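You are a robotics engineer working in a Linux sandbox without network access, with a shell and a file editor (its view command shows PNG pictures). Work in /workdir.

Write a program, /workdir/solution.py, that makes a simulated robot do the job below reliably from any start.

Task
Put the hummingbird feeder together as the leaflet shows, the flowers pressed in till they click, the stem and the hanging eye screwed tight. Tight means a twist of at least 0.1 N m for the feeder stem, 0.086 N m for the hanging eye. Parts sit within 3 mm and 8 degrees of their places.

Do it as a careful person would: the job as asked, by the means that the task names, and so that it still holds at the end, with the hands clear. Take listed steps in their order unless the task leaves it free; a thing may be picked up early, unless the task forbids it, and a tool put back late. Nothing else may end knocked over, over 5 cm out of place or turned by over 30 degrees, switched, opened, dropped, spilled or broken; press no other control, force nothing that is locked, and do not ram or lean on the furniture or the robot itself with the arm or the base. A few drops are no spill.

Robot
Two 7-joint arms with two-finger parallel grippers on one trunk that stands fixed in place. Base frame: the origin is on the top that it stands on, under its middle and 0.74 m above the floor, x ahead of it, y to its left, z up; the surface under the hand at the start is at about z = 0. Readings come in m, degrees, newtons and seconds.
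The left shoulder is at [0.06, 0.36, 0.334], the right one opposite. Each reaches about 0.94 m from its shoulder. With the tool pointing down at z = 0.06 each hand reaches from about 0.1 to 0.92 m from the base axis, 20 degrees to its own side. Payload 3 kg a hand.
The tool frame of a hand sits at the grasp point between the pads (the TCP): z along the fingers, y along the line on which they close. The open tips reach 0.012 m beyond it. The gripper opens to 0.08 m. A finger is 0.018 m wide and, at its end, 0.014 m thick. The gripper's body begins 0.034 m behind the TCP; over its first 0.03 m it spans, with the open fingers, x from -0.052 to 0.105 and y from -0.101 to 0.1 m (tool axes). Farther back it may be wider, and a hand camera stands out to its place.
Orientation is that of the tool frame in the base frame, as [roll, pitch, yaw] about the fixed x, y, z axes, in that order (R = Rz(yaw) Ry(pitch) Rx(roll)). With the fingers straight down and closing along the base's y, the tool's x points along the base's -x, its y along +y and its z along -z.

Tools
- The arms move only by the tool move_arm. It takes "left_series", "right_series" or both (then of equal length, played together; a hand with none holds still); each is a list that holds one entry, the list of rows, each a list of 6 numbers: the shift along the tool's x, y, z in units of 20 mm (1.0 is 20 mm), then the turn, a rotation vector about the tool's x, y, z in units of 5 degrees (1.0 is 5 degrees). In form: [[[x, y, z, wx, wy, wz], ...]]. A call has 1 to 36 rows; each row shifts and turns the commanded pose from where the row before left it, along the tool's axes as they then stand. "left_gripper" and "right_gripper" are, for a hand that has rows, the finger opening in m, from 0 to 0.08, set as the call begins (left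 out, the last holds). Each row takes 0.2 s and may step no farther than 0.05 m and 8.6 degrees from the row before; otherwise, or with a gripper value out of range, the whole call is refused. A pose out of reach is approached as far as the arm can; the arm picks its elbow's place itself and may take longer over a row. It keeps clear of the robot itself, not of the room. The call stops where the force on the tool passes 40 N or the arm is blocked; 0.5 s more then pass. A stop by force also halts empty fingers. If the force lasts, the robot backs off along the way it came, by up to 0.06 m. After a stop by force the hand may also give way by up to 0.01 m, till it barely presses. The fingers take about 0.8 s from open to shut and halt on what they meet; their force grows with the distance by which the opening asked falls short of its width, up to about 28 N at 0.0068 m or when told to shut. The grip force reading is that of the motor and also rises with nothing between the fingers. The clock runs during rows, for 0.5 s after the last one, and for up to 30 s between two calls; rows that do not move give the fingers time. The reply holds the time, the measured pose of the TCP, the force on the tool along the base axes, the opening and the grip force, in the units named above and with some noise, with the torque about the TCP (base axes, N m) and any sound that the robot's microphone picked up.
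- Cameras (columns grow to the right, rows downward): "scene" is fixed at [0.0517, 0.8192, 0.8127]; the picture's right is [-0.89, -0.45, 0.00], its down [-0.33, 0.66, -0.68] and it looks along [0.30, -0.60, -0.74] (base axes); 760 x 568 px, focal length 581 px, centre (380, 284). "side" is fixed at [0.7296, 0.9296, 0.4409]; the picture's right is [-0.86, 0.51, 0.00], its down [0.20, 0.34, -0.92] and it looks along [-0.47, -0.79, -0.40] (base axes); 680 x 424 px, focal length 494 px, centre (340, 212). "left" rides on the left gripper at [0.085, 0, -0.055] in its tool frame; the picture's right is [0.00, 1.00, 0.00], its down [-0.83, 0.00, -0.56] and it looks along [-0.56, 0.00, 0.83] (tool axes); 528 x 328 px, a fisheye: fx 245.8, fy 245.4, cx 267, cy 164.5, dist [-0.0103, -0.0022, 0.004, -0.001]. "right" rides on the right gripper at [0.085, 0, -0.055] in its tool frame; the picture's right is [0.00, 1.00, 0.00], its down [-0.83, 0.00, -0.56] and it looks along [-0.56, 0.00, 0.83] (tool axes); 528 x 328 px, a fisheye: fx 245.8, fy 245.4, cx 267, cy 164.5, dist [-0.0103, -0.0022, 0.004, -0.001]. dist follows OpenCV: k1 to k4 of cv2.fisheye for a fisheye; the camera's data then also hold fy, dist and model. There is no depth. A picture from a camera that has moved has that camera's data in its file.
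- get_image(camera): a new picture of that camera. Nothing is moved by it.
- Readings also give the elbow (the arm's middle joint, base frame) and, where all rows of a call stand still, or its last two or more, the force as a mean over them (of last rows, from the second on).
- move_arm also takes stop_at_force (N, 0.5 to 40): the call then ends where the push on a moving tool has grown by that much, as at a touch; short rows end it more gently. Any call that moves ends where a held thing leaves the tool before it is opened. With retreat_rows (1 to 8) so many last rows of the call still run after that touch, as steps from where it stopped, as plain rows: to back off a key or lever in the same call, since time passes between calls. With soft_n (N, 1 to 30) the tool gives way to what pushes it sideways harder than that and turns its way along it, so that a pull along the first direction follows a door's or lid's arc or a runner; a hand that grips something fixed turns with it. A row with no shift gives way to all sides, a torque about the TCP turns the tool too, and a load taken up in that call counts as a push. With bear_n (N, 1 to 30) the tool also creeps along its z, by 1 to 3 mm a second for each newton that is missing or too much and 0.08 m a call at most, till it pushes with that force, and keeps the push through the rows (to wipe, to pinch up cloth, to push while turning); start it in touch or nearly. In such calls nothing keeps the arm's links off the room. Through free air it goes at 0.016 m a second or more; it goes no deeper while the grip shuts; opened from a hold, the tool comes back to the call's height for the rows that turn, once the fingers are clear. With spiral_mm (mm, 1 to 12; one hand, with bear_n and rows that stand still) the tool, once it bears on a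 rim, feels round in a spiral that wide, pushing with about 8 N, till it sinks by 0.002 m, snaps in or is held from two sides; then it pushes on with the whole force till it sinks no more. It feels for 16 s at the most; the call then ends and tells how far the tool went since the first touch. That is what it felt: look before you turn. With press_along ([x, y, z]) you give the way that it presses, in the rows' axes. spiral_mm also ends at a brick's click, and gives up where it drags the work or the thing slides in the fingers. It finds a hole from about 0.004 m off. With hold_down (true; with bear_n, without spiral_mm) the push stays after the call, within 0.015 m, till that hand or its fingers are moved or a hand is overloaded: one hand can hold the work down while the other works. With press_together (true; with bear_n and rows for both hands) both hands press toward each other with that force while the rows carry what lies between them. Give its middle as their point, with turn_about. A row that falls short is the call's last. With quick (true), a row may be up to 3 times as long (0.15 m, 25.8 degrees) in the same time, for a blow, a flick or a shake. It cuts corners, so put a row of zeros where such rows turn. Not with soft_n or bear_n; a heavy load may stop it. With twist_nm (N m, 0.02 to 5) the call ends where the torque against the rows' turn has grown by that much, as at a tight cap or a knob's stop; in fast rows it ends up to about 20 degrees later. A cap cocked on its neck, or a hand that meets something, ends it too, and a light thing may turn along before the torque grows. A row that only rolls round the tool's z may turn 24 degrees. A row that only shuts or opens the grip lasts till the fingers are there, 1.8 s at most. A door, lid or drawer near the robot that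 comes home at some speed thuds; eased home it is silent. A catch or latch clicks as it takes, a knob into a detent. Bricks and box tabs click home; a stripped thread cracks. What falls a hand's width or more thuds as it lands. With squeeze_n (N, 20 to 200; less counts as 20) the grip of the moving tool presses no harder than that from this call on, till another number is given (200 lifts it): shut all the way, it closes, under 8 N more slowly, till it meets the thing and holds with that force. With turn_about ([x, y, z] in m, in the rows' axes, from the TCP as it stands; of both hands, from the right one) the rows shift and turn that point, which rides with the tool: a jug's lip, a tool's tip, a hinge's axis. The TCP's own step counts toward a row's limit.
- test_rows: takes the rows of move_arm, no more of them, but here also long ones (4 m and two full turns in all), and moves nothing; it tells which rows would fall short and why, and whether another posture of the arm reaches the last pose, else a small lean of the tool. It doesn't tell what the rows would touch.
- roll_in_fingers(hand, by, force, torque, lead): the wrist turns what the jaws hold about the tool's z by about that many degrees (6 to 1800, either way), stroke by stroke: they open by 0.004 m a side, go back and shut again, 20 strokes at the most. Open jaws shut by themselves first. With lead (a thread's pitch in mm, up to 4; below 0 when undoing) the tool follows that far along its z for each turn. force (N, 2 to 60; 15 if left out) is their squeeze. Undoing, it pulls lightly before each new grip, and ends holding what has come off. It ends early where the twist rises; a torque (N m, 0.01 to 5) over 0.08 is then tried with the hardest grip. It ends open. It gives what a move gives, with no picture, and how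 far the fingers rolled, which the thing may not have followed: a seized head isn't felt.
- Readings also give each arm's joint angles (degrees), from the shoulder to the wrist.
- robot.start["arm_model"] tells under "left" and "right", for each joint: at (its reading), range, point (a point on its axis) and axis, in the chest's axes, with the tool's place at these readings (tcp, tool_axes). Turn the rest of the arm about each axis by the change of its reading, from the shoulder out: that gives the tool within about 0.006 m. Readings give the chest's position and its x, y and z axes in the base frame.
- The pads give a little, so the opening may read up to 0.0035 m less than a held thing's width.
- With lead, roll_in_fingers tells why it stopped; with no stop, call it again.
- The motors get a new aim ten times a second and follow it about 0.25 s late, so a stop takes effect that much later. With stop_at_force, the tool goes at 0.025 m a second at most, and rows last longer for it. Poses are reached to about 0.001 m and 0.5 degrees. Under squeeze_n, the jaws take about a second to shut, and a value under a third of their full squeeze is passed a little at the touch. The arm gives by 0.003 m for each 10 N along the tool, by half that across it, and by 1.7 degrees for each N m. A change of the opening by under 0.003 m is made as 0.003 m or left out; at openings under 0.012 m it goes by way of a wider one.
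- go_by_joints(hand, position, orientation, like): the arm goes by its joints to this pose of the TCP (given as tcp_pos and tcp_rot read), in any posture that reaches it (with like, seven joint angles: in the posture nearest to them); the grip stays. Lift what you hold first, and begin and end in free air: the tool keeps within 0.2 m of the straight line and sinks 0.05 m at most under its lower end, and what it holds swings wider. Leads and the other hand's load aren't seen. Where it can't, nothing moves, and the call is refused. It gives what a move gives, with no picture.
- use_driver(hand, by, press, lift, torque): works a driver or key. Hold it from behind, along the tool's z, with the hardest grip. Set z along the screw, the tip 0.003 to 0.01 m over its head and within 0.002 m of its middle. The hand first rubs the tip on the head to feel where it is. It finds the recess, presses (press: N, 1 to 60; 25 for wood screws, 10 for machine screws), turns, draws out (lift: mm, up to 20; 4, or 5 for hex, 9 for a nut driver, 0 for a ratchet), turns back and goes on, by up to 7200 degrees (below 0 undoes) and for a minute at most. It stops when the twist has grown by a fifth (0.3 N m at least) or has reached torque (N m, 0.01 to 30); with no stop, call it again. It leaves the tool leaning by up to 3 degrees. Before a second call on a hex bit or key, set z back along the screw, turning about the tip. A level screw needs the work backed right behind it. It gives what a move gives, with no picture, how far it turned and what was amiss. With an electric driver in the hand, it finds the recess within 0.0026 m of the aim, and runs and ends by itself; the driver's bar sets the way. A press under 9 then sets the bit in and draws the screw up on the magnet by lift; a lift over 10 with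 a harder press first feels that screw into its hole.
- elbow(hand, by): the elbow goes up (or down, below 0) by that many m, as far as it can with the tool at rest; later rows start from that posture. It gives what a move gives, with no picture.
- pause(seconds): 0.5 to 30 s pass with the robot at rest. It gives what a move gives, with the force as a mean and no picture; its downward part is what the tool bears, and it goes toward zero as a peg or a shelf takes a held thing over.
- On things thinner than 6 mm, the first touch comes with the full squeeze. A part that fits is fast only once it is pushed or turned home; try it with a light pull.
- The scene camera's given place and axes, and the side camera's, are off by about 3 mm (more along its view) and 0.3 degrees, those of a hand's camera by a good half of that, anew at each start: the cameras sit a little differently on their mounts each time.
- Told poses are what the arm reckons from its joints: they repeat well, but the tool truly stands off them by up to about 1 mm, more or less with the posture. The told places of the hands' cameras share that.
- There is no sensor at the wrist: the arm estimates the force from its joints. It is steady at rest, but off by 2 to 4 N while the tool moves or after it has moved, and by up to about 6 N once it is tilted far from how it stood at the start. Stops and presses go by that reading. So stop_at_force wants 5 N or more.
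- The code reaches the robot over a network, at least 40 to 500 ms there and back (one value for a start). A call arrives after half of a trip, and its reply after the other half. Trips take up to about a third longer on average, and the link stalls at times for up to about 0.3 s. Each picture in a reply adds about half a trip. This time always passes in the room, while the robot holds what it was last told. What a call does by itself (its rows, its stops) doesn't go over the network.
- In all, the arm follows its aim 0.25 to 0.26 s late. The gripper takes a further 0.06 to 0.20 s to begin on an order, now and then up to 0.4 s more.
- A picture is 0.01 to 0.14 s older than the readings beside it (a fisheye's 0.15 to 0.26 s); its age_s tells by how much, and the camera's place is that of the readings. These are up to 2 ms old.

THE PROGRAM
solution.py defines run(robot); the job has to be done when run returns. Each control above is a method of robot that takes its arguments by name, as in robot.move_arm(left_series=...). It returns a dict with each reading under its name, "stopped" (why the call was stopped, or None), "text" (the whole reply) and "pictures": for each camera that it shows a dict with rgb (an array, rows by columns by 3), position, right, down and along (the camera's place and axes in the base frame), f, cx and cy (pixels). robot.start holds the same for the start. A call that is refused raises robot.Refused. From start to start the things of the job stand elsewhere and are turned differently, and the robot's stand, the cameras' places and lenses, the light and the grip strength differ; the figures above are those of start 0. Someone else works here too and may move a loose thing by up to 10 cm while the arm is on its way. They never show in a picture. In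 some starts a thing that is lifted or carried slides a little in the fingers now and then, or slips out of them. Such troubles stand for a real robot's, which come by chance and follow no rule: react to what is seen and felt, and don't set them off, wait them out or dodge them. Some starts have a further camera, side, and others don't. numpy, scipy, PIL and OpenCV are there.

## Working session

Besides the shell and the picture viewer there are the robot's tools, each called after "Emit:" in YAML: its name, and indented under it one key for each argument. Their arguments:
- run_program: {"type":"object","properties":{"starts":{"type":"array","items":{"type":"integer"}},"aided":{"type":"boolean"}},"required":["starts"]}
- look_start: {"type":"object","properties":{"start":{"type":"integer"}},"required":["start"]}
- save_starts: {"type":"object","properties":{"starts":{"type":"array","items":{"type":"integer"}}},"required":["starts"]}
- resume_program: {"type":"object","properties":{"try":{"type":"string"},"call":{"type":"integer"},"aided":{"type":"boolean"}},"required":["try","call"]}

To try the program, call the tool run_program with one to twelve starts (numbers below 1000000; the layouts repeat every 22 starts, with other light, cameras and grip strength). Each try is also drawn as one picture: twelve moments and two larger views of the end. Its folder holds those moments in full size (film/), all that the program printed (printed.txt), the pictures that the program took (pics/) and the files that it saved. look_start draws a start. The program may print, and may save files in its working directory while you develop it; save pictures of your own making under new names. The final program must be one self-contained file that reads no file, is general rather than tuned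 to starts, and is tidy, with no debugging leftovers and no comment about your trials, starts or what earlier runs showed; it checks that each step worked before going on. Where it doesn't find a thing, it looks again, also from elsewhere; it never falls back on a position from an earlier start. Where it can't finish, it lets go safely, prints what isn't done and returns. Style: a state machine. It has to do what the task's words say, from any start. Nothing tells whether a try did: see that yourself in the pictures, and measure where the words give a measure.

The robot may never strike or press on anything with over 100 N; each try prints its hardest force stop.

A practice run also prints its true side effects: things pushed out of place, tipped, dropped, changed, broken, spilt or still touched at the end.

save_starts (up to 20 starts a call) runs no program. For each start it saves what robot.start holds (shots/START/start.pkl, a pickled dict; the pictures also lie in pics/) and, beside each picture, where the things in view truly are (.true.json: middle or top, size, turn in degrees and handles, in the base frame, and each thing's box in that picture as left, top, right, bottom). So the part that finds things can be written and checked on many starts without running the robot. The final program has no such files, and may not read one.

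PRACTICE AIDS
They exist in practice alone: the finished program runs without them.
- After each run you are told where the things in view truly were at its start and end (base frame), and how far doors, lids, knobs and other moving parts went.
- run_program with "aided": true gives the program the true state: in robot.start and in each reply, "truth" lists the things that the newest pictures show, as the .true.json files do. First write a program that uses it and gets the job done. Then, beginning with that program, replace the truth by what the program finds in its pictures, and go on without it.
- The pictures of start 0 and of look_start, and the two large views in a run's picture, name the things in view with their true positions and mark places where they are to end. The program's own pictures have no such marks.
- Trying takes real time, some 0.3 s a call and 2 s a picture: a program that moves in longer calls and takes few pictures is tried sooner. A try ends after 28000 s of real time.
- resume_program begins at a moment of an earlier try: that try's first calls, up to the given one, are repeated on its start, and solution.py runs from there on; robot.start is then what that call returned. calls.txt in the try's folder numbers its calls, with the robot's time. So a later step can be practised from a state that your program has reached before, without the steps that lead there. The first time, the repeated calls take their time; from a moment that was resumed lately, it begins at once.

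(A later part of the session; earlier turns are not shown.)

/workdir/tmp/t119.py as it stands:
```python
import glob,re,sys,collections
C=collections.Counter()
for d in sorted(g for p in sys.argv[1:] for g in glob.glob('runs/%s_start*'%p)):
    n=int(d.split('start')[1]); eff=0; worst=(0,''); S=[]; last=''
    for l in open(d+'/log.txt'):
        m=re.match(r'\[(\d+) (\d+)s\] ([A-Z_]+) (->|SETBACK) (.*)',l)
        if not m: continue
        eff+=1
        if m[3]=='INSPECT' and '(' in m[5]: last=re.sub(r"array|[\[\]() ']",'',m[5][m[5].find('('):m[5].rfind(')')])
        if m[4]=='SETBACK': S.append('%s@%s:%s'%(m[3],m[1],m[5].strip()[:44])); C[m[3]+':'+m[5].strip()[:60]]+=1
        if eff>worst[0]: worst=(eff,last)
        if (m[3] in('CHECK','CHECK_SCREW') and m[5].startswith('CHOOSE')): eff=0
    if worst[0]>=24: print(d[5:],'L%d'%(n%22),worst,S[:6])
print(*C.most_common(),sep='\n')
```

Emit:
run_program:
  starts: [484,506,489,490,491,492,493,494,495,496,497,498]

```text
start 484: the program ran to its end; ended at 1581 s after 1092 calls; force stops 0; side effects: none; picture: runs/054_start484/film.png
truly, at the start (base frame, m): feeder basin middle [0.214, 0.117, 0.032], turned -170.0 degrees; feeder cover middle [0.22, 0.371, 0.011], turned -176.0 degrees; perch middle [0.338, -0.113, 0.026], turned -90.0 degrees; perch middle [0.484, -0.134, 0.009], turned -71.0 degrees; perch middle [0.408, -0.378, 0.009], turned -153.0 degrees; perch middle [0.342, -0.37, 0.014], turned 53.0 degrees; rain guard middle [0.411, 0.348, 0.024], turned -76.0 degrees; bead middle [0.464, 0.543, 0.009], turned 73.0 degrees; ant moat middle [0.287, 0.542, 0.015], turned -139.0 degrees; feeding flower middle [0.447, 0.06, 0.012], turned 130.0 degrees; feeding flower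 middle [0.176, -0.184, 0.012], turned 155.0 degrees; feeding flower middle [0.169, -0.317, 0.012], turned -168.0 degrees; feeding flower middle [0.424, -0.007, 0.012], turned -10.0 degrees; feeder stem middle [0.408, -0.168, 0.081], turned -90.0 degrees; hanging eye middle [0.567, 0.463, 0.012], turned 135.0 degrees; leaflet middle [0.631, 0.031, 0.133], turned -91.0 degrees
truly, at the end (base frame, m): feeder basin middle [0.217, 0.137, 0.032], turned -178.0 degrees; feeder cover middle [0.217, 0.138, 0.045], turned -179.0 degrees; perch middle [0.221, 0.034, 0.028], turned -88.0 degrees; perch middle [0.114, 0.133, 0.028], turned -178.0 degrees; perch middle [0.213, 0.241, 0.028], turned 92.0 degrees; perch middle [0.321, 0.141, 0.028], turned 2.0 degrees; rain guard middle [0.217, 0.138, 0.126], turned -111.0 degrees; bead middle [0.216, 0.137, 0.159], turned -32.0 degrees; ant moat middle [0.217, 0.137, 0.183], turned 107.0 degrees; feeding flower middle [0.27, 0.138, 0.044], turned 50.0 degrees; feeding flower middle [0.164, 0.137, 0.044], turned 31.0 degrees; feeding flower middle [0.217, 0.191, 0.044], turned -160.0 degrees; feeding flower middle [0.218, 0.085, 0.044], turned 59.0 degrees; feeder stem middle [0.217, 0.137, 0.131], turned -80.0 degrees; hanging eye middle [0.217, 0.137, 0.218], turned -156.0 degrees
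seated 14 t 1581 cpu 207 [] 0

start 506: the program ran to its end; ended at 2017 s after 1135 calls; force stops 0; side effects: none; picture: runs/054_start506/film.png
truly, at the start (base frame, m): feeder basin middle [0.214, 0.117, 0.032], turned -170.0 degrees; feeder cover middle [0.22, 0.371, 0.011], turned -176.0 degrees; perch middle [0.338, -0.113, 0.026], turned -90.0 degrees; perch middle [0.484, -0.134, 0.009], turned -71.0 degrees; perch middle [0.408, -0.377, 0.009], turned -153.0 degrees; perch middle [0.342, -0.37, 0.014], turned 53.0 degrees; rain guard middle [0.411, 0.348, 0.024], turned -76.0 degrees; bead middle [0.464, 0.543, 0.009], turned 73.0 degrees; ant moat middle [0.287, 0.542, 0.015], turned -139.0 degrees; feeding flower middle [0.447, 0.06, 0.012], turned 130.0 degrees; feeding flower middle [0.176, -0.184, 0.012], turned 155.0 degrees; feeding flower middle [0.169, -0.317, 0.012], turned -168.0 degrees; feeding flower middle [0.424, -0.007, 0.012], turned -10.0 degrees; feeder stem middle [0.408, -0.168, 0.081], turned -90.0 degrees; hanging eye middle [0.567, 0.463, 0.012], turned 135.0 degrees; leaflet middle [0.631, 0.032, 0.133], turned -91.0 degrees
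truly, at the end (base frame, m): feeder basin middle [0.224, 0.131, 0.032], turned -170.0 degrees; feeder cover middle [0.224, 0.131, 0.045], turned -170.0 degrees; perch middle [0.242, 0.029, 0.028], turned -80.0 degrees; perch middle [0.327, 0.149, 0.028], turned 10.0 degrees; perch middle [0.207, 0.234, 0.028], turned 100.0 degrees; perch middle [0.122, 0.114, 0.028], turned -170.0 degrees; rain guard middle [0.225, 0.131, 0.126], turned -123.0 degrees; bead middle [0.224, 0.131, 0.159], turned -23.0 degrees; ant moat middle [0.225, 0.131, 0.183], turned 120.0 degrees; feeding flower middle [0.233, 0.079, 0.044], turned 170.0 degrees; feeding flower middle [0.172, 0.122, 0.044], turned -159.0 degrees; feeding flower middle [0.215, 0.183, 0.044], turned 28.0 degrees; feeding flower middle [0.276, 0.14, 0.044], turned -61.0 degrees; feeder stem middle [0.224, 0.131, 0.131], turned -14.0 degrees; hanging eye middle [0.224, 0.131, 0.218], turned -151.0 degrees
seated 14 t 2017 cpu 235 ['531 inspect: the feeding flower cannot be made out'] 1

start 489: the program ran to its end; ended at 1769 s after 1134 calls; force stops 0; side effects: none; picture: runs/054_start489/film.png
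truly, at the start (base frame, m): feeder basin middle [0.354, 0.107, 0.032], turned -174.0 degrees; feeder cover middle [0.292, 0.314, 0.011], turned 91.0 degrees; perch middle [0.338, -0.113, 0.026], turned -90.0 degrees; perch middle [0.501, -0.105, 0.009], turned -59.0 degrees; perch middle [0.417, -0.056, 0.021], turned -42.0 degrees; perch middle [0.24, -0.367, 0.009], turned -29.0 degrees; rain guard middle [0.486, 0.324, 0.024], turned -95.0 degrees; bead middle [0.513, 0.18, 0.009], turned -173.0 degrees; ant moat middle [0.533, 0.511, 0.015], turned 17.0 degrees; feeding flower middle [0.199, -0.212, 0.012], turned 119.0 degrees; feeding flower middle [0.316, -0.385, 0.012], turned 34.0 degrees; feeding flower middle [0.484, -0.203, 0.012], turned -74.0 degrees; feeding flower middle [0.217, -0.045, 0.012], turned 38.0 degrees; feeder stem middle [0.408, -0.168, 0.081], turned -90.0 degrees; hanging eye middle [0.218, 0.427, 0.012], turned -153.0 degrees; leaflet middle [0.66, 0.017, 0.133], turned -87.0 degrees
truly, at the end (base frame, m): feeder basin middle [0.356, 0.114, 0.032], turned -174.0 degrees; feeder cover middle [0.356, 0.113, 0.045], turned 97.0 degrees; perch middle [0.367, 0.011, 0.028], turned -84.0 degrees; perch middle [0.253, 0.103, 0.028], turned -174.0 degrees; perch middle [0.459, 0.125, 0.028], turned 6.0 degrees; perch middle [0.345, 0.217, 0.028], turned 96.0 degrees; rain guard middle [0.356, 0.113, 0.126], turned -167.0 degrees; bead middle [0.356, 0.113, 0.159], turned -69.0 degrees; ant moat middle [0.356, 0.113, 0.183], turned -72.0 degrees; feeding flower middle [0.303, 0.107, 0.044], turned -164.0 degrees; feeding flower middle [0.35, 0.166, 0.044], turned 146.0 degrees; feeding flower middle [0.408, 0.119, 0.044], turned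 -5.0 degrees; feeding flower middle [0.362, 0.061, 0.044], turned 48.0 degrees; feeder stem middle [0.356, 0.114, 0.131], turned -146.0 degrees; hanging eye middle [0.356, 0.114, 0.218], turned -178.0 degrees
seated 14 t 1768 cpu 187 [] 0

start 490: the program ran to its end; ended at 1620 s after 1005 calls; force stops 0; side effects: none; picture: runs/054_start490/film.png
truly, at the start (base frame, m): feeder basin middle [0.292, 0.135, 0.032], turned 106.0 degrees; feeder cover middle [0.475, 0.651, 0.011], turned 29.0 degrees; perch middle [0.491, 0.127, 0.009], turned 127.0 degrees; perch middle [0.528, -0.177, 0.009], turned -3.0 degrees; perch middle [0.097, -0.208, 0.009], turned 57.0 degrees; perch middle [0.369, -0.29, 0.025], turned 78.0 degrees; rain guard middle [0.385, 0.403, 0.024], turned -69.0 degrees; bead middle [0.689, 0.419, 0.009], turned 174.0 degrees; ant moat middle [0.21, 0.561, 0.015], turned 123.0 degrees; feeding flower middle [0.177, -0.191, 0.012], turned 57.0 degrees; feeding flower middle [0.212, -0.077, 0.012], turned 99.0 degrees; feeding flower middle [0.166, -0.074, 0.012], turned 86.0 degrees; feeding flower middle [0.217, -0.117, 0.012], turned -42.0 degrees; feeder stem middle [0.408, -0.118, 0.081], turned -90.0 degrees; hanging eye middle [0.493, 0.273, 0.012], turned 70.0 degrees; leaflet middle [0.657, 0.072, 0.133], turned -87.0 degrees
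truly, at the end (base frame, m): feeder basin middle [0.297, 0.145, 0.032], turned 106.0 degrees; feeder cover middle [0.297, 0.145, 0.045], turned -74.0 degrees; perch middle [0.197, 0.117, 0.028], turned -164.0 degrees; perch middle [0.396, 0.174, 0.028], turned 16.0 degrees; perch middle [0.325, 0.046, 0.028], turned -74.0 degrees; perch middle [0.269, 0.245, 0.028], turned 106.0 degrees; rain guard middle [0.297, 0.146, 0.126], turned -136.0 degrees; bead middle [0.297, 0.146, 0.159], turned 2.0 degrees; ant moat middle [0.297, 0.146, 0.183], turned 34.0 degrees; feeding flower middle [0.282, 0.196, 0.044], turned 55.0 degrees; feeding flower middle [0.348, 0.159, 0.044], turned -154.0 degrees; feeding flower middle [0.311, 0.094, 0.044], turned 74.0 degrees; feeding flower middle [0.245, 0.131, 0.044], turned -74.0 degrees; feeder stem middle [0.297, 0.145, 0.131], turned 66.0 degrees; hanging eye middle [0.297, 0.145, 0.218], turned -169.0 degrees
seated 14 t 1620 cpu 151 [] 0

start 491: the program ran to its end; ended at 1738 s after 997 calls; force stops 0; side effects: none; picture: runs/054_start491/film.png
truly, at the start (base frame, m): feeder basin middle [0.325, 0.15, 0.032], turned -90.0 degrees; feeder cover middle [0.293, 0.368, 0.011], turned 82.0 degrees; perch middle [0.153, 0.049, 0.009], turned 74.0 degrees; perch middle [0.489, 0.123, 0.009], turned -132.0 degrees; perch middle [0.205, -0.298, 0.009], turned 11.0 degrees; perch middle [0.153, -0.094, 0.009], turned 162.0 degrees; rain guard middle [0.479, 0.4, 0.024], turned -97.0 degrees; bead middle [0.547, 0.528, 0.009], turned 137.0 degrees; ant moat middle [0.232, 0.591, 0.015], turned 17.0 degrees; feeding flower middle [0.174, 0.117, 0.012], turned -95.0 degrees; feeding flower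 middle [0.302, -0.143, 0.03], turned -87.0 degrees; feeding flower middle [0.436, -0.014, 0.012], turned -8.0 degrees; feeding flower middle [0.192, -0.201, 0.012], turned 3.0 degrees; feeder stem middle [0.445, -0.136, 0.081], turned -87.0 degrees; hanging eye middle [0.364, 0.53, 0.012], turned 175.0 degrees; leaflet middle [0.674, 0.11, 0.133], turned -90.0 degrees
truly, at the end (base frame, m): feeder basin middle [0.328, 0.164, 0.032], turned -90.0 degrees; feeder cover middle [0.328, 0.164, 0.045], turned 91.0 degrees; perch middle [0.432, 0.164, 0.028], turned 0.0 degrees; perch middle [0.328, 0.06, 0.028], turned -90.0 degrees; perch middle [0.328, 0.267, 0.028], turned 90.0 degrees; perch middle [0.225, 0.164, 0.028], turned 180.0 degrees; rain guard middle [0.328, 0.163, 0.126], turned -147.0 degrees; bead middle [0.328, 0.164, 0.159], turned 14.0 degrees; ant moat middle [0.328, 0.164, 0.183], turned -82.0 degrees; feeding flower middle [0.328, 0.111, 0.044], turned 82.0 degrees; feeding flower middle [0.381, 0.164, 0.044], turned -10.0 degrees; feeding flower middle [0.275, 0.163, 0.044], turned -30.0 degrees; feeding flower middle [0.327, 0.217, 0.044], turned 141.0 degrees; feeder stem middle [0.328, 0.164, 0.131], turned 38.0 degrees; hanging eye middle [0.328, 0.164, 0.218], turned -158.0 degrees
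seated 14 t 1738 cpu 145 ['305 fetch: the fingers met something at the feeding flower'] 1

start 492: the program ran to its end; ended at 1403 s after 1012 calls; force stops 0; side effects: none; picture: runs/054_start492/film.png
truly, at the start (base frame, m): feeder basin middle [0.289, -0.047, 0.032], turned -94.0 degrees; feeder cover middle [0.119, 0.193, 0.011], turned 142.0 degrees; perch middle [0.09, -0.148, 0.009], turned 160.0 degrees; perch middle [0.477, -0.02, 0.009], turned 20.0 degrees; perch middle [0.023, -0.139, 0.009], turned 58.0 degrees; perch middle [0.503, -0.378, 0.009], turned -43.0 degrees; rain guard middle [0.371, 0.175, 0.024], turned -51.0 degrees; bead middle [0.338, 0.41, 0.009], turned 106.0 degrees; ant moat middle [0.246, 0.425, 0.015], turned -8.0 degrees; feeding flower middle [0.121, -0.065, 0.012], turned -126.0 degrees; feeding flower middle [0.397, -0.238, 0.014], turned -100.0 degrees; feeding flower middle [0.312, -0.191, 0.012], turned -179.0 degrees; feeding flower middle [0.311, -0.516, 0.012], turned 162.0 degrees; feeder stem middle [0.358, -0.318, 0.081], turned -90.0 degrees; hanging eye middle [0.418, 0.321, 0.012], turned -92.0 degrees; leaflet middle [0.633, -0.1, 0.133], turned -90.0 degrees
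truly, at the end (base frame, m): feeder basin middle [0.293, -0.051, 0.032], turned -102.0 degrees; feeder cover middle [0.294, -0.051, 0.045], turned 168.0 degrees; perch middle [0.192, -0.03, 0.028], turned 168.0 degrees; perch middle [0.395, -0.072, 0.028], turned -12.0 degrees; perch middle [0.314, 0.05, 0.028], turned 78.0 degrees; perch middle [0.272, -0.153, 0.028], turned -102.0 degrees; rain guard middle [0.294, -0.051, 0.126], turned -79.0 degrees; bead middle [0.293, -0.051, 0.159], turned -6.0 degrees; ant moat middle [0.293, -0.051, 0.183], turned 22.0 degrees; feeding flower middle [0.346, -0.062, 0.044], turned -141.0 degrees; feeding flower middle [0.305, 0.001, 0.044], turned 8.0 degrees; feeding flower middle [0.283, -0.103, 0.044], turned -33.0 degrees; feeding flower middle [0.242, -0.04, 0.044], turned -82.0 degrees; feeder stem middle [0.293, -0.051, 0.131], turned -112.0 degrees; hanging eye middle [0.293, -0.051, 0.218], turned 164.0 degrees; drying block middle [0.285, -0.356, 0.013], turned -90.0 degrees
seated 14 t 1402 cpu 160 ['112 fetch: the left arm has no way for its next move'] 1

start 493: the program ran to its end; ended at 1372 s after 1021 calls; force stops 0; side effects: none; picture: runs/054_start493/film.png
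truly, at the start (base frame, m): feeder basin middle [0.327, 0.213, 0.032], turned -87.0 degrees; feeder cover middle [0.24, 0.486, 0.011], turned 105.0 degrees; perch middle [0.482, 0.029, 0.009], turned -41.0 degrees; perch middle [0.121, 0.161, 0.009], turned 128.0 degrees; perch middle [0.244, 0.068, 0.009], turned 1.0 degrees; perch middle [0.531, -0.16, 0.009], turned -127.0 degrees; rain guard middle [0.462, 0.437, 0.024], turned -90.0 degrees; bead middle [0.234, 0.632, 0.009], turned -13.0 degrees; ant moat middle [0.407, 0.572, 0.015], turned -153.0 degrees; feeding flower middle [0.179, -0.243, 0.012], turned -114.0 degrees; feeding flower middle [0.517, 0.105, 0.012], turned -86.0 degrees; feeding flower middle [0.22, -0.145, 0.012], turned -77.0 degrees; feeding flower middle [0.28, -0.266, 0.012], turned 19.0 degrees; feeder stem middle [0.408, -0.068, 0.081], turned -90.0 degrees; hanging eye middle [0.477, 0.263, 0.012], turned 133.0 degrees; leaflet middle [0.656, 0.172, 0.133], turned -89.0 degrees
truly, at the end (base frame, m): feeder basin middle [0.334, 0.224, 0.032], turned -87.0 degrees; feeder cover middle [0.335, 0.224, 0.045], turned 3.0 degrees; perch middle [0.231, 0.218, 0.028], turned -177.0 degrees; perch middle [0.34, 0.12, 0.028], turned -87.0 degrees; perch middle [0.438, 0.23, 0.028], turned 3.0 degrees; perch middle [0.329, 0.327, 0.028], turned 93.0 degrees; rain guard middle [0.335, 0.223, 0.126], turned -175.0 degrees; bead middle [0.334, 0.224, 0.159], turned -115.0 degrees; ant moat middle [0.334, 0.224, 0.183], turned 97.0 degrees; feeding flower middle [0.388, 0.227, 0.044], turned -66.0 degrees; feeding flower middle [0.338, 0.171, 0.044], turned -15.0 degrees; feeding flower middle [0.331, 0.276, 0.044], turned -97.0 degrees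; feeding flower middle [0.282, 0.22, 0.044], turned -125.0 degrees; feeder stem middle [0.334, 0.224, 0.131], turned 9.0 degrees; hanging eye middle [0.334, 0.224, 0.218], turned -156.0 degrees; short herb box middle [0.407, -0.887, 0.086], turned -90.0 degrees
seated 14 t 1372 cpu 151 ['621 inspect: the rain guard cannot be made out'] 1

start 494: the program ran to its end; ended at 1885 s after 1149 calls; force stops 0; side effects: none; picture: runs/054_start494/film.png
truly, at the start (base frame, m): feeder basin middle [0.256, -0.116, 0.032], turned 174.0 degrees; feeder cover middle [0.164, 0.112, 0.011], turned 93.0 degrees; perch middle [0.251, -0.555, 0.009], turned -168.0 degrees; perch middle [0.529, -0.189, 0.009], turned -46.0 degrees; perch middle [0.204, -0.637, 0.009], turned -169.0 degrees; perch middle [0.194, -0.465, 0.009], turned -138.0 degrees; rain guard middle [0.542, 0.147, 0.024], turned 90.0 degrees; bead middle [0.408, 0.236, 0.009], turned -109.0 degrees; ant moat middle [0.247, 0.384, 0.015], turned -131.0 degrees; feeding flower middle [0.52, -0.109, 0.012], turned 62.0 degrees; feeding flower middle [0.431, -0.101, 0.012], turned 51.0 degrees; feeding flower middle [0.194, -0.368, 0.012], turned 60.0 degrees; feeding flower middle [0.265, -0.266, 0.012], turned 76.0 degrees; feeder stem middle [0.446, -0.37, 0.081], turned -96.0 degrees; hanging eye middle [0.47, 0.002, 0.012], turned -123.0 degrees; leaflet middle [0.67, -0.246, 0.133], turned -90.0 degrees
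truly, at the end (base frame, m): feeder basin middle [0.26, -0.118, 0.032], turned 171.0 degrees; feeder cover middle [0.26, -0.118, 0.045], turned 81.0 degrees; perch middle [0.276, -0.015, 0.028], turned 81.0 degrees; perch middle [0.157, -0.102, 0.028], turned 171.0 degrees; perch middle [0.362, -0.134, 0.028], turned -9.0 degrees; perch middle [0.244, -0.22, 0.028], turned -99.0 degrees; rain guard middle [0.26, -0.118, 0.126], turned -34.0 degrees; bead middle [0.26, -0.118, 0.159], turned 147.0 degrees; ant moat middle [0.26, -0.118, 0.183], turned -97.0 degrees; feeding flower middle [0.207, -0.109, 0.044], turned 1.0 degrees; feeding flower middle [0.268, -0.065, 0.044], turned 11.0 degrees; feeding flower middle [0.251, -0.17, 0.044], turned 170.0 degrees; feeding flower middle [0.312, -0.126, 0.044], turned 41.0 degrees; feeder stem middle [0.26, -0.118, 0.131], turned -98.0 degrees; hanging eye middle [0.26, -0.118, 0.218], turned -175.0 degrees; drying block middle [0.369, -0.399, 0.013], turned -96.0 degrees
seated 14 t 1884 cpu 170 [] 0

start 495: the program ran to its end; ended at 1841 s after 1152 calls; force stops 0; side effects: none; picture: runs/054_start495/film.png
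truly, at the start (base frame, m): feeder basin middle [0.258, -0.216, 0.032], turned 2.0 degrees; feeder cover middle [0.182, 0.037, 0.011], turned -46.0 degrees; perch middle [0.462, -0.216, 0.009], turned 56.0 degrees; perch middle [0.239, -0.503, 0.026], turned -42.0 degrees; perch middle [0.559, -0.49, 0.009], turned 47.0 degrees; perch middle [0.474, -0.422, 0.009], turned -125.0 degrees; rain guard middle [0.428, 0.072, 0.024], turned -83.0 degrees; bead middle [0.418, -0.089, 0.009], turned 71.0 degrees; ant moat middle [0.395, 0.318, 0.015], turned 160.0 degrees; feeding flower middle [0.344, -0.672, 0.012], turned 102.0 degrees; feeding flower middle [0.482, -0.326, 0.012], turned -137.0 degrees; feeding flower middle [0.173, -0.543, 0.012], turned 168.0 degrees; feeding flower middle [0.21, -0.592, 0.012], turned -83.0 degrees; feeder stem middle [0.408, -0.468, 0.081], turned -90.0 degrees; hanging eye middle [0.435, 0.24, 0.012], turned 50.0 degrees; leaflet middle [0.674, -0.24, 0.133], turned -90.0 degrees
truly, at the end (base frame, m): feeder basin middle [0.286, -0.179, 0.032], turned 2.0 degrees; feeder cover middle [0.286, -0.18, 0.045], turned -89.0 degrees; perch middle [0.283, -0.075, 0.028], turned 92.0 degrees; perch middle [0.183, -0.183, 0.028], turned -178.0 degrees; perch middle [0.29, -0.283, 0.028], turned -88.0 degrees; perch middle [0.39, -0.176, 0.028], turned 2.0 degrees; rain guard middle [0.286, -0.18, 0.126], turned -97.0 degrees; bead middle [0.286, -0.18, 0.159], turned 106.0 degrees; ant moat middle [0.286, -0.179, 0.183], turned 135.0 degrees; feeding flower middle [0.233, -0.181, 0.044], turned -147.0 degrees; feeding flower middle [0.285, -0.127, 0.044], turned -116.0 degrees; feeding flower middle [0.287, -0.233, 0.044],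 turned -99.0 degrees; feeding flower middle [0.339, -0.178, 0.044], turned -110.0 degrees; feeder stem middle [0.286, -0.179, 0.131], turned -10.0 degrees; hanging eye middle [0.286, -0.179, 0.218], turned 163.0 degrees; drying block middle [0.335, -0.505, 0.013], turned -90.0 degrees
seated 14 t 1840 cpu 177 ['883 inspect: the ant moat cannot be made out'] 1

start 496: the program ran to its end; ended at 2016 s after 1242 calls; force stops 0; side effects: none; picture: runs/054_start496/film.png
truly, at the start (base frame, m): feeder basin middle [0.353, -0.25, 0.032], turned -2.0 degrees; feeder cover middle [0.213, -0.01, 0.011], turned 29.0 degrees; perch middle [0.466, -0.508, 0.014], turned 101.0 degrees; perch middle [0.295, -0.709, 0.009], turned -135.0 degrees; perch middle [0.119, -0.461, 0.009], turned 75.0 degrees; perch middle [0.185, -0.377, 0.009], turned -54.0 degrees; rain guard middle [0.448, 0.003, 0.024], turned -87.0 degrees; bead middle [0.471, 0.235, 0.009], turned 145.0 degrees; ant moat middle [0.31, 0.169, 0.015], turned -127.0 degrees; feeding flower middle [0.361, -0.112, 0.012], turned -118.0 degrees; feeding flower middle [0.502, -0.465, 0.012], turned 73.0 degrees; feeding flower middle [0.223, -0.545, 0.014], turned -122.0 degrees; feeding flower middle [0.172, -0.636, 0.012], turned -114.0 degrees; feeder stem middle [0.408, -0.468, 0.081], turned -90.0 degrees; hanging eye middle [0.422, 0.177, 0.012], turned -166.0 degrees; leaflet middle [0.657, -0.205, 0.133], turned -89.0 degrees
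truly, at the end (base frame, m): feeder basin middle [0.356, -0.266, 0.032], turned -3.0 degrees; feeder cover middle [0.356, -0.266, 0.045], turned 88.0 degrees; perch middle [0.253, -0.262, 0.028], turned 177.0 degrees; perch middle [0.46, -0.271, 0.028], turned -3.0 degrees; perch middle [0.352, -0.37, 0.028], turned -93.0 degrees; perch middle [0.361, -0.163, 0.028], turned 87.0 degrees; rain guard middle [0.357, -0.267, 0.126], turned -156.0 degrees; bead middle [0.356, -0.267, 0.159], turned 52.0 degrees; ant moat middle [0.356, -0.267, 0.183], turned -171.0 degrees; feeding flower middle [0.358, -0.213, 0.044], turned -81.0 degrees; feeding flower middle [0.355, -0.319, 0.044], turned -1.0 degrees; feeding flower middle [0.303, -0.265, 0.044], turned -33.0 degrees; feeding flower middle [0.409, -0.268, 0.044], turned -33.0 degrees; feeder stem middle [0.356, -0.266, 0.131], turned -86.0 degrees; hanging eye middle [0.356, -0.266, 0.218], turned 165.0 degrees; drying block middle [0.335, -0.505, 0.013], turned -90.0 degrees
seated 14 t 2016 cpu 218 ['296 inspect: the perch cannot be made out', '341 put_down: the right arm has no way for its next move', '342 put_down: the right arm has no way for its next move', '343 put_down: the right arm has no way for its next move', '347 survey: the arms find no place to look from'] 6

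start 497: the program ran to its end; ended at 1764 s after 1196 calls; force stops 6, the hardest at 59 N; side effects: none; picture: runs/054_start497/film.png
truly, at the start (base frame, m): feeder basin middle [0.212, 0.053, 0.032], turned 75.0 degrees; feeder cover middle [0.284, 0.281, 0.011], turned 177.0 degrees; perch middle [0.449, 0.026, 0.009], turned 168.0 degrees; perch middle [0.491, -0.282, 0.014], turned 133.0 degrees; perch middle [0.315, -0.452, 0.014], turned 157.0 degrees; perch middle [0.523, -0.191, 0.009], turned -54.0 degrees; rain guard middle [0.452, 0.242, 0.024], turned 91.0 degrees; bead middle [0.343, 0.517, 0.009], turned 107.0 degrees; ant moat middle [0.63, 0.365, 0.015], turned 176.0 degrees; feeding flower middle [0.397, -0.077, 0.012], turned -15.0 degrees; feeding flower middle [0.196, -0.316, 0.012], turned 113.0 degrees; feeding flower middle [0.398, -0.022, 0.012], turned 156.0 degrees; feeding flower middle [0.473, -0.435, 0.012], turned -81.0 degrees; feeder stem middle [0.431, -0.241, 0.081], turned -86.0 degrees; hanging eye middle [0.565, 0.267, 0.012], turned -88.0 degrees; leaflet middle [0.677, 0.013, 0.133], turned -88.0 degrees
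truly, at the end (base frame, m): feeder basin middle [0.224, 0.071, 0.032], turned 75.0 degrees; feeder cover middle [0.224, 0.071, 0.045], turned -16.0 degrees; perch middle [0.197, -0.029, 0.028], turned -105.0 degrees; perch middle [0.124, 0.098, 0.028], turned 165.0 degrees; perch middle [0.251, 0.171, 0.028], turned 75.0 degrees; perch middle [0.324, 0.044, 0.028], turned -15.0 degrees; rain guard middle [0.224, 0.071, 0.126], turned 115.0 degrees; bead middle [0.224, 0.071, 0.159], turned 34.0 degrees; ant moat middle [0.224, 0.071, 0.183], turned 137.0 degrees; feeding flower middle [0.275, 0.056, 0.044], turned 34.0 degrees; feeding flower middle [0.173, 0.086, 0.044], turned 94.0 degrees; feeding flower middle [0.209, 0.02, 0.044], turned -177.0 degrees; feeding flower middle [0.239, 0.122, 0.044], turned 64.0 degrees; feeder stem middle [0.224, 0.071, 0.131], turned -2.0 degrees; hanging eye middle [0.224, 0.071, 0.218], turned 161.0 degrees
seated 14 t 1764 cpu 193 [] 0

start 498: the program ran to its end; ended at 1573 s after 1143 calls; force stops 0; side effects: none; picture: runs/054_start498/film.png
truly, at the start (base frame, m): feeder basin middle [0.449, -0.106, 0.032], turned -2.0 degrees; feeder cover middle [0.169, 0.123, 0.011], turned -14.0 degrees; perch middle [0.185, -0.057, 0.009], turned -11.0 degrees; perch middle [0.112, -0.176, 0.009], turned 100.0 degrees; perch middle [0.293, -0.296, 0.009], turned 20.0 degrees; perch middle [0.393, -0.601, 0.014], turned 138.0 degrees; rain guard middle [0.54, 0.192, 0.024], turned 11.0 degrees; bead middle [0.406, 0.063, 0.009], turned 27.0 degrees; ant moat middle [0.376, 0.15, 0.015], turned -111.0 degrees; feeding flower middle [0.282, -0.176, 0.012], turned 141.0 degrees; feeding flower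 middle [0.234, -0.573, 0.012], turned 156.0 degrees; feeding flower middle [0.581, -0.535, 0.012], turned -130.0 degrees; feeding flower middle [0.383, -0.254, 0.012], turned -37.0 degrees; feeder stem middle [0.531, -0.376, 0.081], turned -90.0 degrees; hanging eye middle [0.191, 0.32, 0.012], turned 0.0 degrees; drying block middle [0.458, -0.414, 0.013], turned -90.0 degrees
truly, at the end (base frame, m): feeder basin middle [0.456, -0.101, 0.032], turned -2.0 degrees; feeder cover middle [0.457, -0.101, 0.045], turned -93.0 degrees; perch middle [0.453, -0.205, 0.028], turned -92.0 degrees; perch middle [0.56, -0.104, 0.028], turned -2.0 degrees; perch middle [0.353, -0.098, 0.028], turned 178.0 degrees; rain guard middle [0.456, -0.101, 0.126], turned -29.0 degrees; bead middle [0.456, -0.101, 0.159], turned -29.0 degrees; ant moat middle [0.457, -0.101, 0.183], turned -96.0 degrees; feeding flower middle [0.459, -0.048, 0.044], turned 79.0 degrees; feeding flower middle [0.404, -0.099, 0.044], turned -132.0 degrees; feeding flower middle [0.454, -0.154, 0.044], turned -65.0 degrees; feeding flower middle [0.509, -0.103, 0.044], turned 7.0 degrees; feeder stem middle [0.456, -0.101, 0.131], turned -17.0 degrees; hanging eye middle [0.456, -0.101, 0.218], turned 179.0 degrees; drying block middle [0.458, -0.414, 0.013], turned -90.0 degrees
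seated 14 t 1573 cpu 193 ['231 fetch: the feeder cover has left the fingers', '300 review: the arms find no place to look from'] 2
```

```bash
cd /workdir; d=runs/054_start497; grep -n "stopped" $d/moves.txt | cut -c1-260 | head -12; n=$(grep -m1 "stops so far" $d/moves.txt | cut -d' ' -f1); echo first $n; grep -v "  fit" $d/log.txt | awk -F'[][ ]' -v n=$n '$2>=n-30 && $2<=n+50' | cut -c1-120 | head -16; awk -v n=$n '$1>=n-3 && $1<=n+22' $d/moves.txt | grep move_arm | cut -c1-170
```

```text
51:55 move_arm right {'stop_at_force': 10} [188.8 -34.3  45.1] F [1.4 0.2 0.1] M [0.04 0.1  0.12] gap 12.2 42.0 stopped in row 8 (right hand): the force on the tool changed by as muc {'stopped in row 8 (right hand)': "the force on the tool changed by as much a
128:122 move_arm left {'stop_at_force': 10} [299.2  29.1  43.6] F [-1.6  2.  -0.3] M [-0.22 -0.11  0.  ] gap 12.2 42.5 stopped in row 8 (left hand): the force on the tool changed by as much {'stopped in row 8 (left hand)': "the force on the tool changed by as 
191:183 move_arm left {'stop_at_force': 10} [127.   75.8  45.8] F [0.7 0.6 1.4] M [-0.14  0.06  0.12] gap 12.2 41.8 stopped in row 8 (left hand): the force on the tool changed by as much {'stopped in row 8 (left hand)': "the force on the tool changed by as muc
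287:270 move_arm right {'stop_at_force': 10} [235.7 140.1  44.1] F [0.7 1.1 1.3] M [-0.12  0.15  0.23] gap 12.2 42.3 stopped in row 8 (right hand): the force on the tool changed by as muc {'stopped in row 8 (right hand)': "the force on the tool changed by as m
337:321 move_arm right {'stop_at_force': 10} [212.7  53.9  55.8] F [ 0.7  0.2 -0.6] M [ 0.07 -0.04  0.23] gap 33.3 41.3 stopped in row 11 (right hand): the force on the tool changed by as mu {'stopped in row 11 (right hand)': "the force on the tool changed by 
386:371 move_arm left {'stop_at_force': 10} [199.7   1.2  58.2] F [ 0.   0.3 -1.4] M [-0.08 -0.01  0.13] gap 12.8 41.5 stopped in row 5 (left hand): the force on the tool changed by as much {'heard': 'snap', 'stopped in row 5 (left hand)': "the force on the to
428:410 move_arm left {'stop_at_force': 10} [263.9  39.8  57.7] F [-0.2 -0.2 -0.2] M [ 0.03 -0.06  0.07] gap 12.5 42.0 stopped in row 5 (left hand): the force on the tool changed by as much {'heard': 'snap', 'stopped in row 5 (left hand)': "the force on the to
478:457 move_arm right {'stop_at_force': 10} [161.8  67.6  61.5] F [ 1.3 -0.2 -1.2] M [-0.12  0.1   0.08] gap 12.5 42.0 stopped in row 5 (right hand): the force on the tool changed by as muc {'heard': 'snap', 'stopped in row 5 (right hand)': "the force on the 
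581:552 move_arm left {'stop_at_force': 10} [226.2 102.8  66.2] F [-0.1 -0.7  3.5] M [-0.01  0.03  0.03] gap 12.8 42.0 stopped in row 3 (left hand): the force on the tool changed by as much {'stopped in row 3 (left hand)': "the force on the tool changed by as 
588:556 move_arm left {'stop_at_force': 10} [227.3 105.1  65.9] F [0.  0.6 0.5] M [-0.01  0.11  0.12] gap 12.8 41.6 stopped in row 3 (left hand): the force on the tool changed by as much {'stopped in row 3 (left hand)': "the force on the tool changed by as muc
595:560 move_arm left {'stop_at_force': 10} [226.7 101.8  65.8] F [ 0.8 -0.8  0.4] M [0.1  0.08 0.24] gap 12.8 42.3 stopped in row 3 (left hand): the force on the tool changed by as much {'stopped in row 3 (left hand)': "the force on the tool changed by as muc
602:564 move_arm left {'stop_at_force': 10} [225.2 104.   65.7] F [0.3 0.  0.1] M [-0.13 -0.06 -0.03] gap 12.8 42.0 stopped in row 3 (left hand): the force on the tool changed by as much {'stopped in row 3 (left hand)': "the force on the tool changed by as muc
first 596
[619 960s] INSERT -> RELEASE  cpu 4
[622 964s] RELEASE -> CHECK  cpu 0
[625 965s] CHECK -> CHOOSE  cpu 0
[625 965s] CHOOSE -> REVIEW  cpu 0
[637 982s] REVIEW -> CHOOSE  cpu 0
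[637 982s] CHOOSE -> INSPECT  cpu 0
[644 993s] INSPECT -> FETCH ('feeder stem', array([ 0.43, -0.24,  0.05]), 'tilt 0') cpu 1
593 move_arm left {} [226.  103.9  64.6] F [-4.2  0.3 18.5] M [0.07 0.06 0.12] gap 12.8 41.5  
594 move_arm left {} [226.  104.   64.7] F [-0.8 -0.5  0.7] M [ 0.08 -0.06  0.11] gap 12.8 42.5  
595 move_arm left {} [227.7 103.   68. ] F [-1.9 -1.1 -0.2] M [-0.06 -0.17  0.04] gap 12.8 41.9  
596 move_arm left {'stop_at_force': 10} [227.6 102.8  64.7] F [ 0.3 -0.3  1. ] M [0.04 0.02 0.15] gap 12.8 41.8 stopped in row 3 (left hand): the force on the tool passed
597 move_arm left {} [227.5 103.   64.5] F [-4.  2. 17.] M [-0.13  0.    0.09] gap 12.8 42.3  {'stops so far': '1, the hardest at 40 N'}
598 move_arm left {} [227.5 103.   64.5] F [-3.8  3.5 10.2] M [-0.13 -0.03  0.09] gap 12.8 42.4  {'stops so far': '1, the hardest at 40 N'}
599 move_arm left {} [226.3  99.3  68.1] F [ 0.5 -1.  -0.6] M [-0.1   0.25  0.02] gap 12.8 41.8  {'stops so far': '1, the hardest at 40 N'}
600 move_arm left {'stop_at_force': 10} [226.1  99.4  64.7] F [-0.4 -0.2  1.2] M [-0.12 -0.1   0.19] gap 12.8 41.9 stopped in row 3 (left hand): the force on the tool pas
601 move_arm left {} [226.1  99.6  64.6] F [-3.4  0.8 18.3] M [-0.18  0.12  0.1 ] gap 12.8 42.2  {'stops so far': '2, the hardest at 50 N'}
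602 move_arm left {} [226.1  99.7  64.8] F [ 0.8 -0.9  2.4] M [-0.08  0.15  0.12] gap 12.8 42.5  {'stops so far': '2, the hardest at 50 N'}
603 move_arm left {} [228.2  99.3  68.5] F [-0.2 -1.7  1.6] M [ 0.04 -0.03  0.01] gap 12.8 42.1  {'stops so far': '2, the hardest at 50 N'}
607 move_arm left {} [228.9 100.5  68.3] F [-1.9 -1.8  0.8] M [ 0.02 -0.22  0.02] gap 12.8 42.0  {'stops so far': '2, the hardest at 50 N'}
608 move_arm left {'stop_at_force': 10} [229.2 100.7  65. ] F [0.8 0.2 2.4] M [-0.14  0.11  0.01] gap 12.8 41.8 stopped in row 3 (left hand): the force on the tool passed
609 move_arm left {} [228.9 101.1  64.7] F [ 0.6 -1.3  0.4] M [-0.01  0.09  0.11] gap 12.8 41.7 stopped in row 2 (left hand): the force on the tool passed its limit a {'s
610 move_arm left {} [228.9 101.   64.6] F [ 0.3 -0.7  0.8] M [-0.1   0.1   0.11] gap 12.8 42.0  {'stops so far': '4, the hardest at 59 N'}
611 move_arm left {} [225.3 105.1  67.8] F [ 1.8 -1.9  0.1] M [0.14 0.32 0.1 ] gap 12.8 42.1  {'stops so far': '4, the hardest at 59 N'}
612 move_arm left {'stop_at_force': 10} [225.3 105.   64.7] F [-1.2 -1.1  1.2] M [0.12 0.03 0.13] gap 12.8 42.0 stopped in row 3 (left hand): the force on the tool passed
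613 move_arm left {} [225.3 105.   64.7] F [-4.4 -0.3 18.8] M [0.16 0.12 0.12] gap 12.8 41.8  {'stops so far': '5, the hardest at 59 N'}
614 move_arm left {} [225.3 105.1  64.7] F [-1.7 -1.2  3.5] M [0.16 0.1  0.13] gap 12.8 41.7  {'stops so far': '5, the hardest at 59 N'}
615 move_arm left {} [228.  106.   68.2] F [ 0.2 -1.9  2. ] M [0.1  0.   0.09] gap 12.8 42.5  {'stops so far': '5, the hardest at 59 N'}
616 move_arm left {'stop_at_force': 10} [228.2 105.4  58.1] F [-2.4 -0.8  2.5] M [ 0.04 -0.16 -0.01] gap 12.8 42.0 stopped in row 5 (left hand): the force on the tool cha
617 move_arm left {} [228.3 105.2  57.7] F [-5.1  0.8 17.9] M [ 0.26 -0.02  0.02] gap 12.8 41.9  {'stops so far': '5, the hardest at 59 N'}
618 move_arm left {} [228.4 104.8  56.7] F [-7.7 -0.6 38.3] M [0.51 0.16 0.08] gap 12.8 42.0  {'heard': 'snap', 'stops so far': '5, the hardest at 59 N'}
```

```bash
cd /workdir; d=runs/054_start496; grep -v "  fit" $d/log.txt | awk -F'[][ ]' '$2>=318 && $2<=380' | cut -c1-130 | head -24; awk '$1>=336 && $1<=352' $d/moves.txt | cut -c1-230; grep -i "refus" $d/log.txt $d/texts.txt $d/moves.txt | cut -c1-260 | sort | uniq -c | sort -rn | head -5; python tmp/t119.py 054 | head -8
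```

```text
[324 563s]   survey [(' cover', 212, -11), (' guard', 447, 1), ('r stem', 559, -671), ('perch', 197, -444), ('flower', 359, -112),
[324 563s] SURVEY -> CHOOSE  cpu 11
[324 563s] CHOOSE -> INSPECT  cpu 0
[331 587s] INSPECT -> FETCH ('perch', array([ 0.2 , -0.44,  0.01]), 'tilt 36') cpu 3
[341 604s] FETCH -> PUT_DOWN right cpu 1
[341 604s] REFUSED go_by_joints was refused: it found no way there; nothing moved right [-34.8   9.5  20.9 160.2 155.4 -25.6 -95.8
[341 604s] REFUSED go_by_joints was refused: it found no way there; nothing moved right [-34.8   9.5  20.9 160.2 155.4 -25.6 -95.8
[341 604s] REFUSED go_by_joints was refused: it found no way there; nothing moved right [-34.8   9.5  20.9 160.2 155.4 -25.6 -95.8
[341 604s] REFUSED go_by_joints was refused: it found no way there; nothing moved right [-34.8   9.5  20.9 160.2 155.4 -25.6 -95.8
[341 604s] REFUSED go_by_joints was refused: it found no way there; nothing moved right [-34.8   9.5  20.9 160.2 155.4 -25.6 -95.8
[341 604s] REFUSED go_by_joints was refused: it found no way there; nothing moved right [-34.8   9.5  20.9 160.2 155.4 -25.6 -95.8
[341 604s] PUT_DOWN SETBACK the right arm has no way for its next move 
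[341 604s] REFUSED go_by_joints was refused: it found no way there; nothing moved right [-34.8   9.5  20.9 160.2 155.4 -25.6 -95.8
[341 604s] REFUSED go_by_joints was refused: it found no way there; nothing moved right [-34.8   9.5  20.9 160.2 155.4 -25.6 -95.8
[341 604s] REFUSED go_by_joints was refused: it found no way there; nothing moved right [-34.8   9.5  20.9 160.2 155.4 -25.6 -95.8
[342 611s] REFUSED go_by_joints was refused: it found no way there; nothing moved right [  3.7   6.8  21.2 154.2  91.7 -10.1 -61.4
[342 611s] REFUSED go_by_joints was refused: it found no way there; nothing moved right [  3.7   6.8  21.2 154.2  91.7 -10.1 -61.4
[342 611s] REFUSED go_by_joints was refused: it found no way there; nothing moved right [  3.7   6.8  21.2 154.2  91.7 -10.1 -61.4
[342 611s] PUT_DOWN SETBACK the right arm has no way for its next move 
[343 613s] RECOVER -> CHOOSE  cpu 0
[343 613s] CHOOSE -> ALIGN  cpu 0
[343 613s] ALIGN -> HAND_OVER  cpu 0
[343 613s] HAND_OVER -> PUT_DOWN  cpu 0
[343 613s] REFUSED go_by_joints was refused: it found no way there; nothing moved right [ -29.6    8.4   50.5  142.6  133.6  -17.5
336 move_arm right {'right_gripper': 0.022} [ 209.6 -451.9   52.4] F [-2.2 -1.7 -0.8] M [ 0.    0.04 -0.24] gap 22.1 0.1  
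337 move_arm right {'stop_at_force': 10} [ 202.7 -454.3   23.1] F [-2.5 -0.3  1.4] M [-0.14  0.04  0.03] gap 21.9 0.0  
338 move_arm right {'squeeze_n': 20, 'right_gripper': 0.0} [ 203.  -454.2   23.3] F [-0.8 -1.6  1.2] M [0.06 0.04 0.  ] gap 16.3 16.2  
339 move_arm right {} [ 202.5 -454.5   31.3] F [-1.  -2.6 -3.2] M [ 0.13  0.02 -0.31] gap 12.4 15.3  
340 move_arm right {'squeeze_n': 200, 'right_gripper': 0.0} [ 202.5 -454.5   31.2] F [-1.  -2.5 -3.1] M [ 0.12  0.02 -0.32] gap 12.0 42.8  
341 move_arm right {} [ 202.4 -453.5   93.1] F [-1.4 -0.9  0.4] M [ 0.12 -0.03 -0.02] gap 12.0 43.4  
342 go_by_joints right {} [ 454.8 -303.   120.3] F [-0.6 -1.8 -0.7] M [ 0.04 -0.05 -0.06] gap 12.0 42.8  
343 move_arm right {} [ 455.7 -303.4  149.8] F [-0.2  0.  -0.6] M [-0.15  0.   -0.11] gap 12.0 43.2  
344 move_arm right {} [ 455.7 -303.   179.5] F [-1.5 -2.1 -0.6] M [ 0.08  0.04 -0.16] gap 12.0 43.5  
345 go_by_joints right {} [ 511.9 -347.9  136.4] F [ 1.3 -0.8  0.7] M [0.06 0.34 0.1 ] gap 12.0 43.1  
346 go_by_joints right {} [ 460.4 -351.   191.2] F [ 1.1 -1.2 -2.8] M [ 0.38  0.15 -0.12] gap 12.0 42.5  
347 go_by_joints right {} [ 347.7 -580.2  370.4] F [-2.5  0.2 -1.8] M [-0.22 -0.09 -0.19] gap 11.7 41.9  
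348 move_arm right {} [ 347.7 -580.   370.7] F [-2.6  0.1 -1.8] M [-0.2  -0.09 -0.17] gap 11.7 41.6  
349 go_by_joints right {} [ 416.3 -366.7  226.6] F [-0.3 -2.4  0. ] M [ 0.11 -0.14 -0.24] gap 11.7 41.7  
350 go_by_joints right {} [ 484.5 -155.1   94.8] F [ 0.6 -1.7  1.5] M [ 0.1   0.04 -0.04] gap 11.7 41.5  
351 move_arm right {} [ 484.6 -155.4   39.6] F [-1.9 -0.4  1.3] M [-0.02 -0.06  0.15] gap 11.7 41.7  
352 move_arm right {'stop_at_force': 8} [ 485.6 -154.9   26.3] F [-0.9 -1.9  6.4] M [-0.11  0.16  0.03] gap 11.7 42.4  
      1 runs/054_start496/log.txt:[343 613s] REFUSED go_by_joints was refused: it found no way there; nothing moved right [ -29.6    8.4   50.5  142.6  133.6  -17.5 -109.7] [ 55.   5. -31. 153.  78.  12. -67.]
      1 runs/054_start496/log.txt:[343 613s] REFUSED go_by_joints was refused: it found no way there; nothing moved right [ -29.6    8.4   50.5  142.6  133.6  -17.5 -109.7] [ 42.   6. -16. 152.  82.   7. -68.]
      1 runs/054_start496/log.txt:[343 613s] REFUSED go_by_joints was refused: it found no way there; nothing moved right [ -29.6    8.4   50.5  142.6  133.6  -17.5 -109.7] [ 41.  17. -52. 153.  70.   4. -80.]
      1 runs/054_start496/log.txt:[343 613s] REFUSED go_by_joints was refused: it found no way there; nothing moved right [ -29.6    8.4   50.5  142.6  133.6  -17.5 -109.7] [ 37.  24.  29. 123.  95.  21. -71.]
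      1 runs/054_start496/log.txt:[343 613s] REFUSED go_by_joints was refused: it found no way there; nothing moved right [ -29.6    8.4   50.5  142.6  133.6  -17.5 -109.7] [ 36.   6. -12. 155.  67.   6. -80.]
054_start496 L12 (34, 'perch,0.47,-0.17,0.01,tilt35') ['INSPECT@296:the perch cannot be made out', 'PUT_DOWN@341:the right arm has no way for its next move', 'PUT_DOWN@342:the right arm has no way for its next move', 'PUT_DOWN@343:the right arm has no way for its next move', 'SURVEY@347:the arms find no place to look from', 'INSPECT@514:the feeding flower cannot be made out']
054_start506 L0 (28, 'feedingflower,0.23,-0.43,0.01,tilt37') ['INSPECT@531:the feeding flower cannot be made out']
('PUT_DOWN:the right arm has no way for its next move', 3)
('INSPECT:the feeding flower cannot be made out', 2)
('FETCH:the fingers met something at the feeding flower', 1)
('FETCH:the left arm has no way for its next move', 1)
('INSPECT:the rain guard cannot be made out', 1)
('INSPECT:the ant moat cannot be made out', 1)
```

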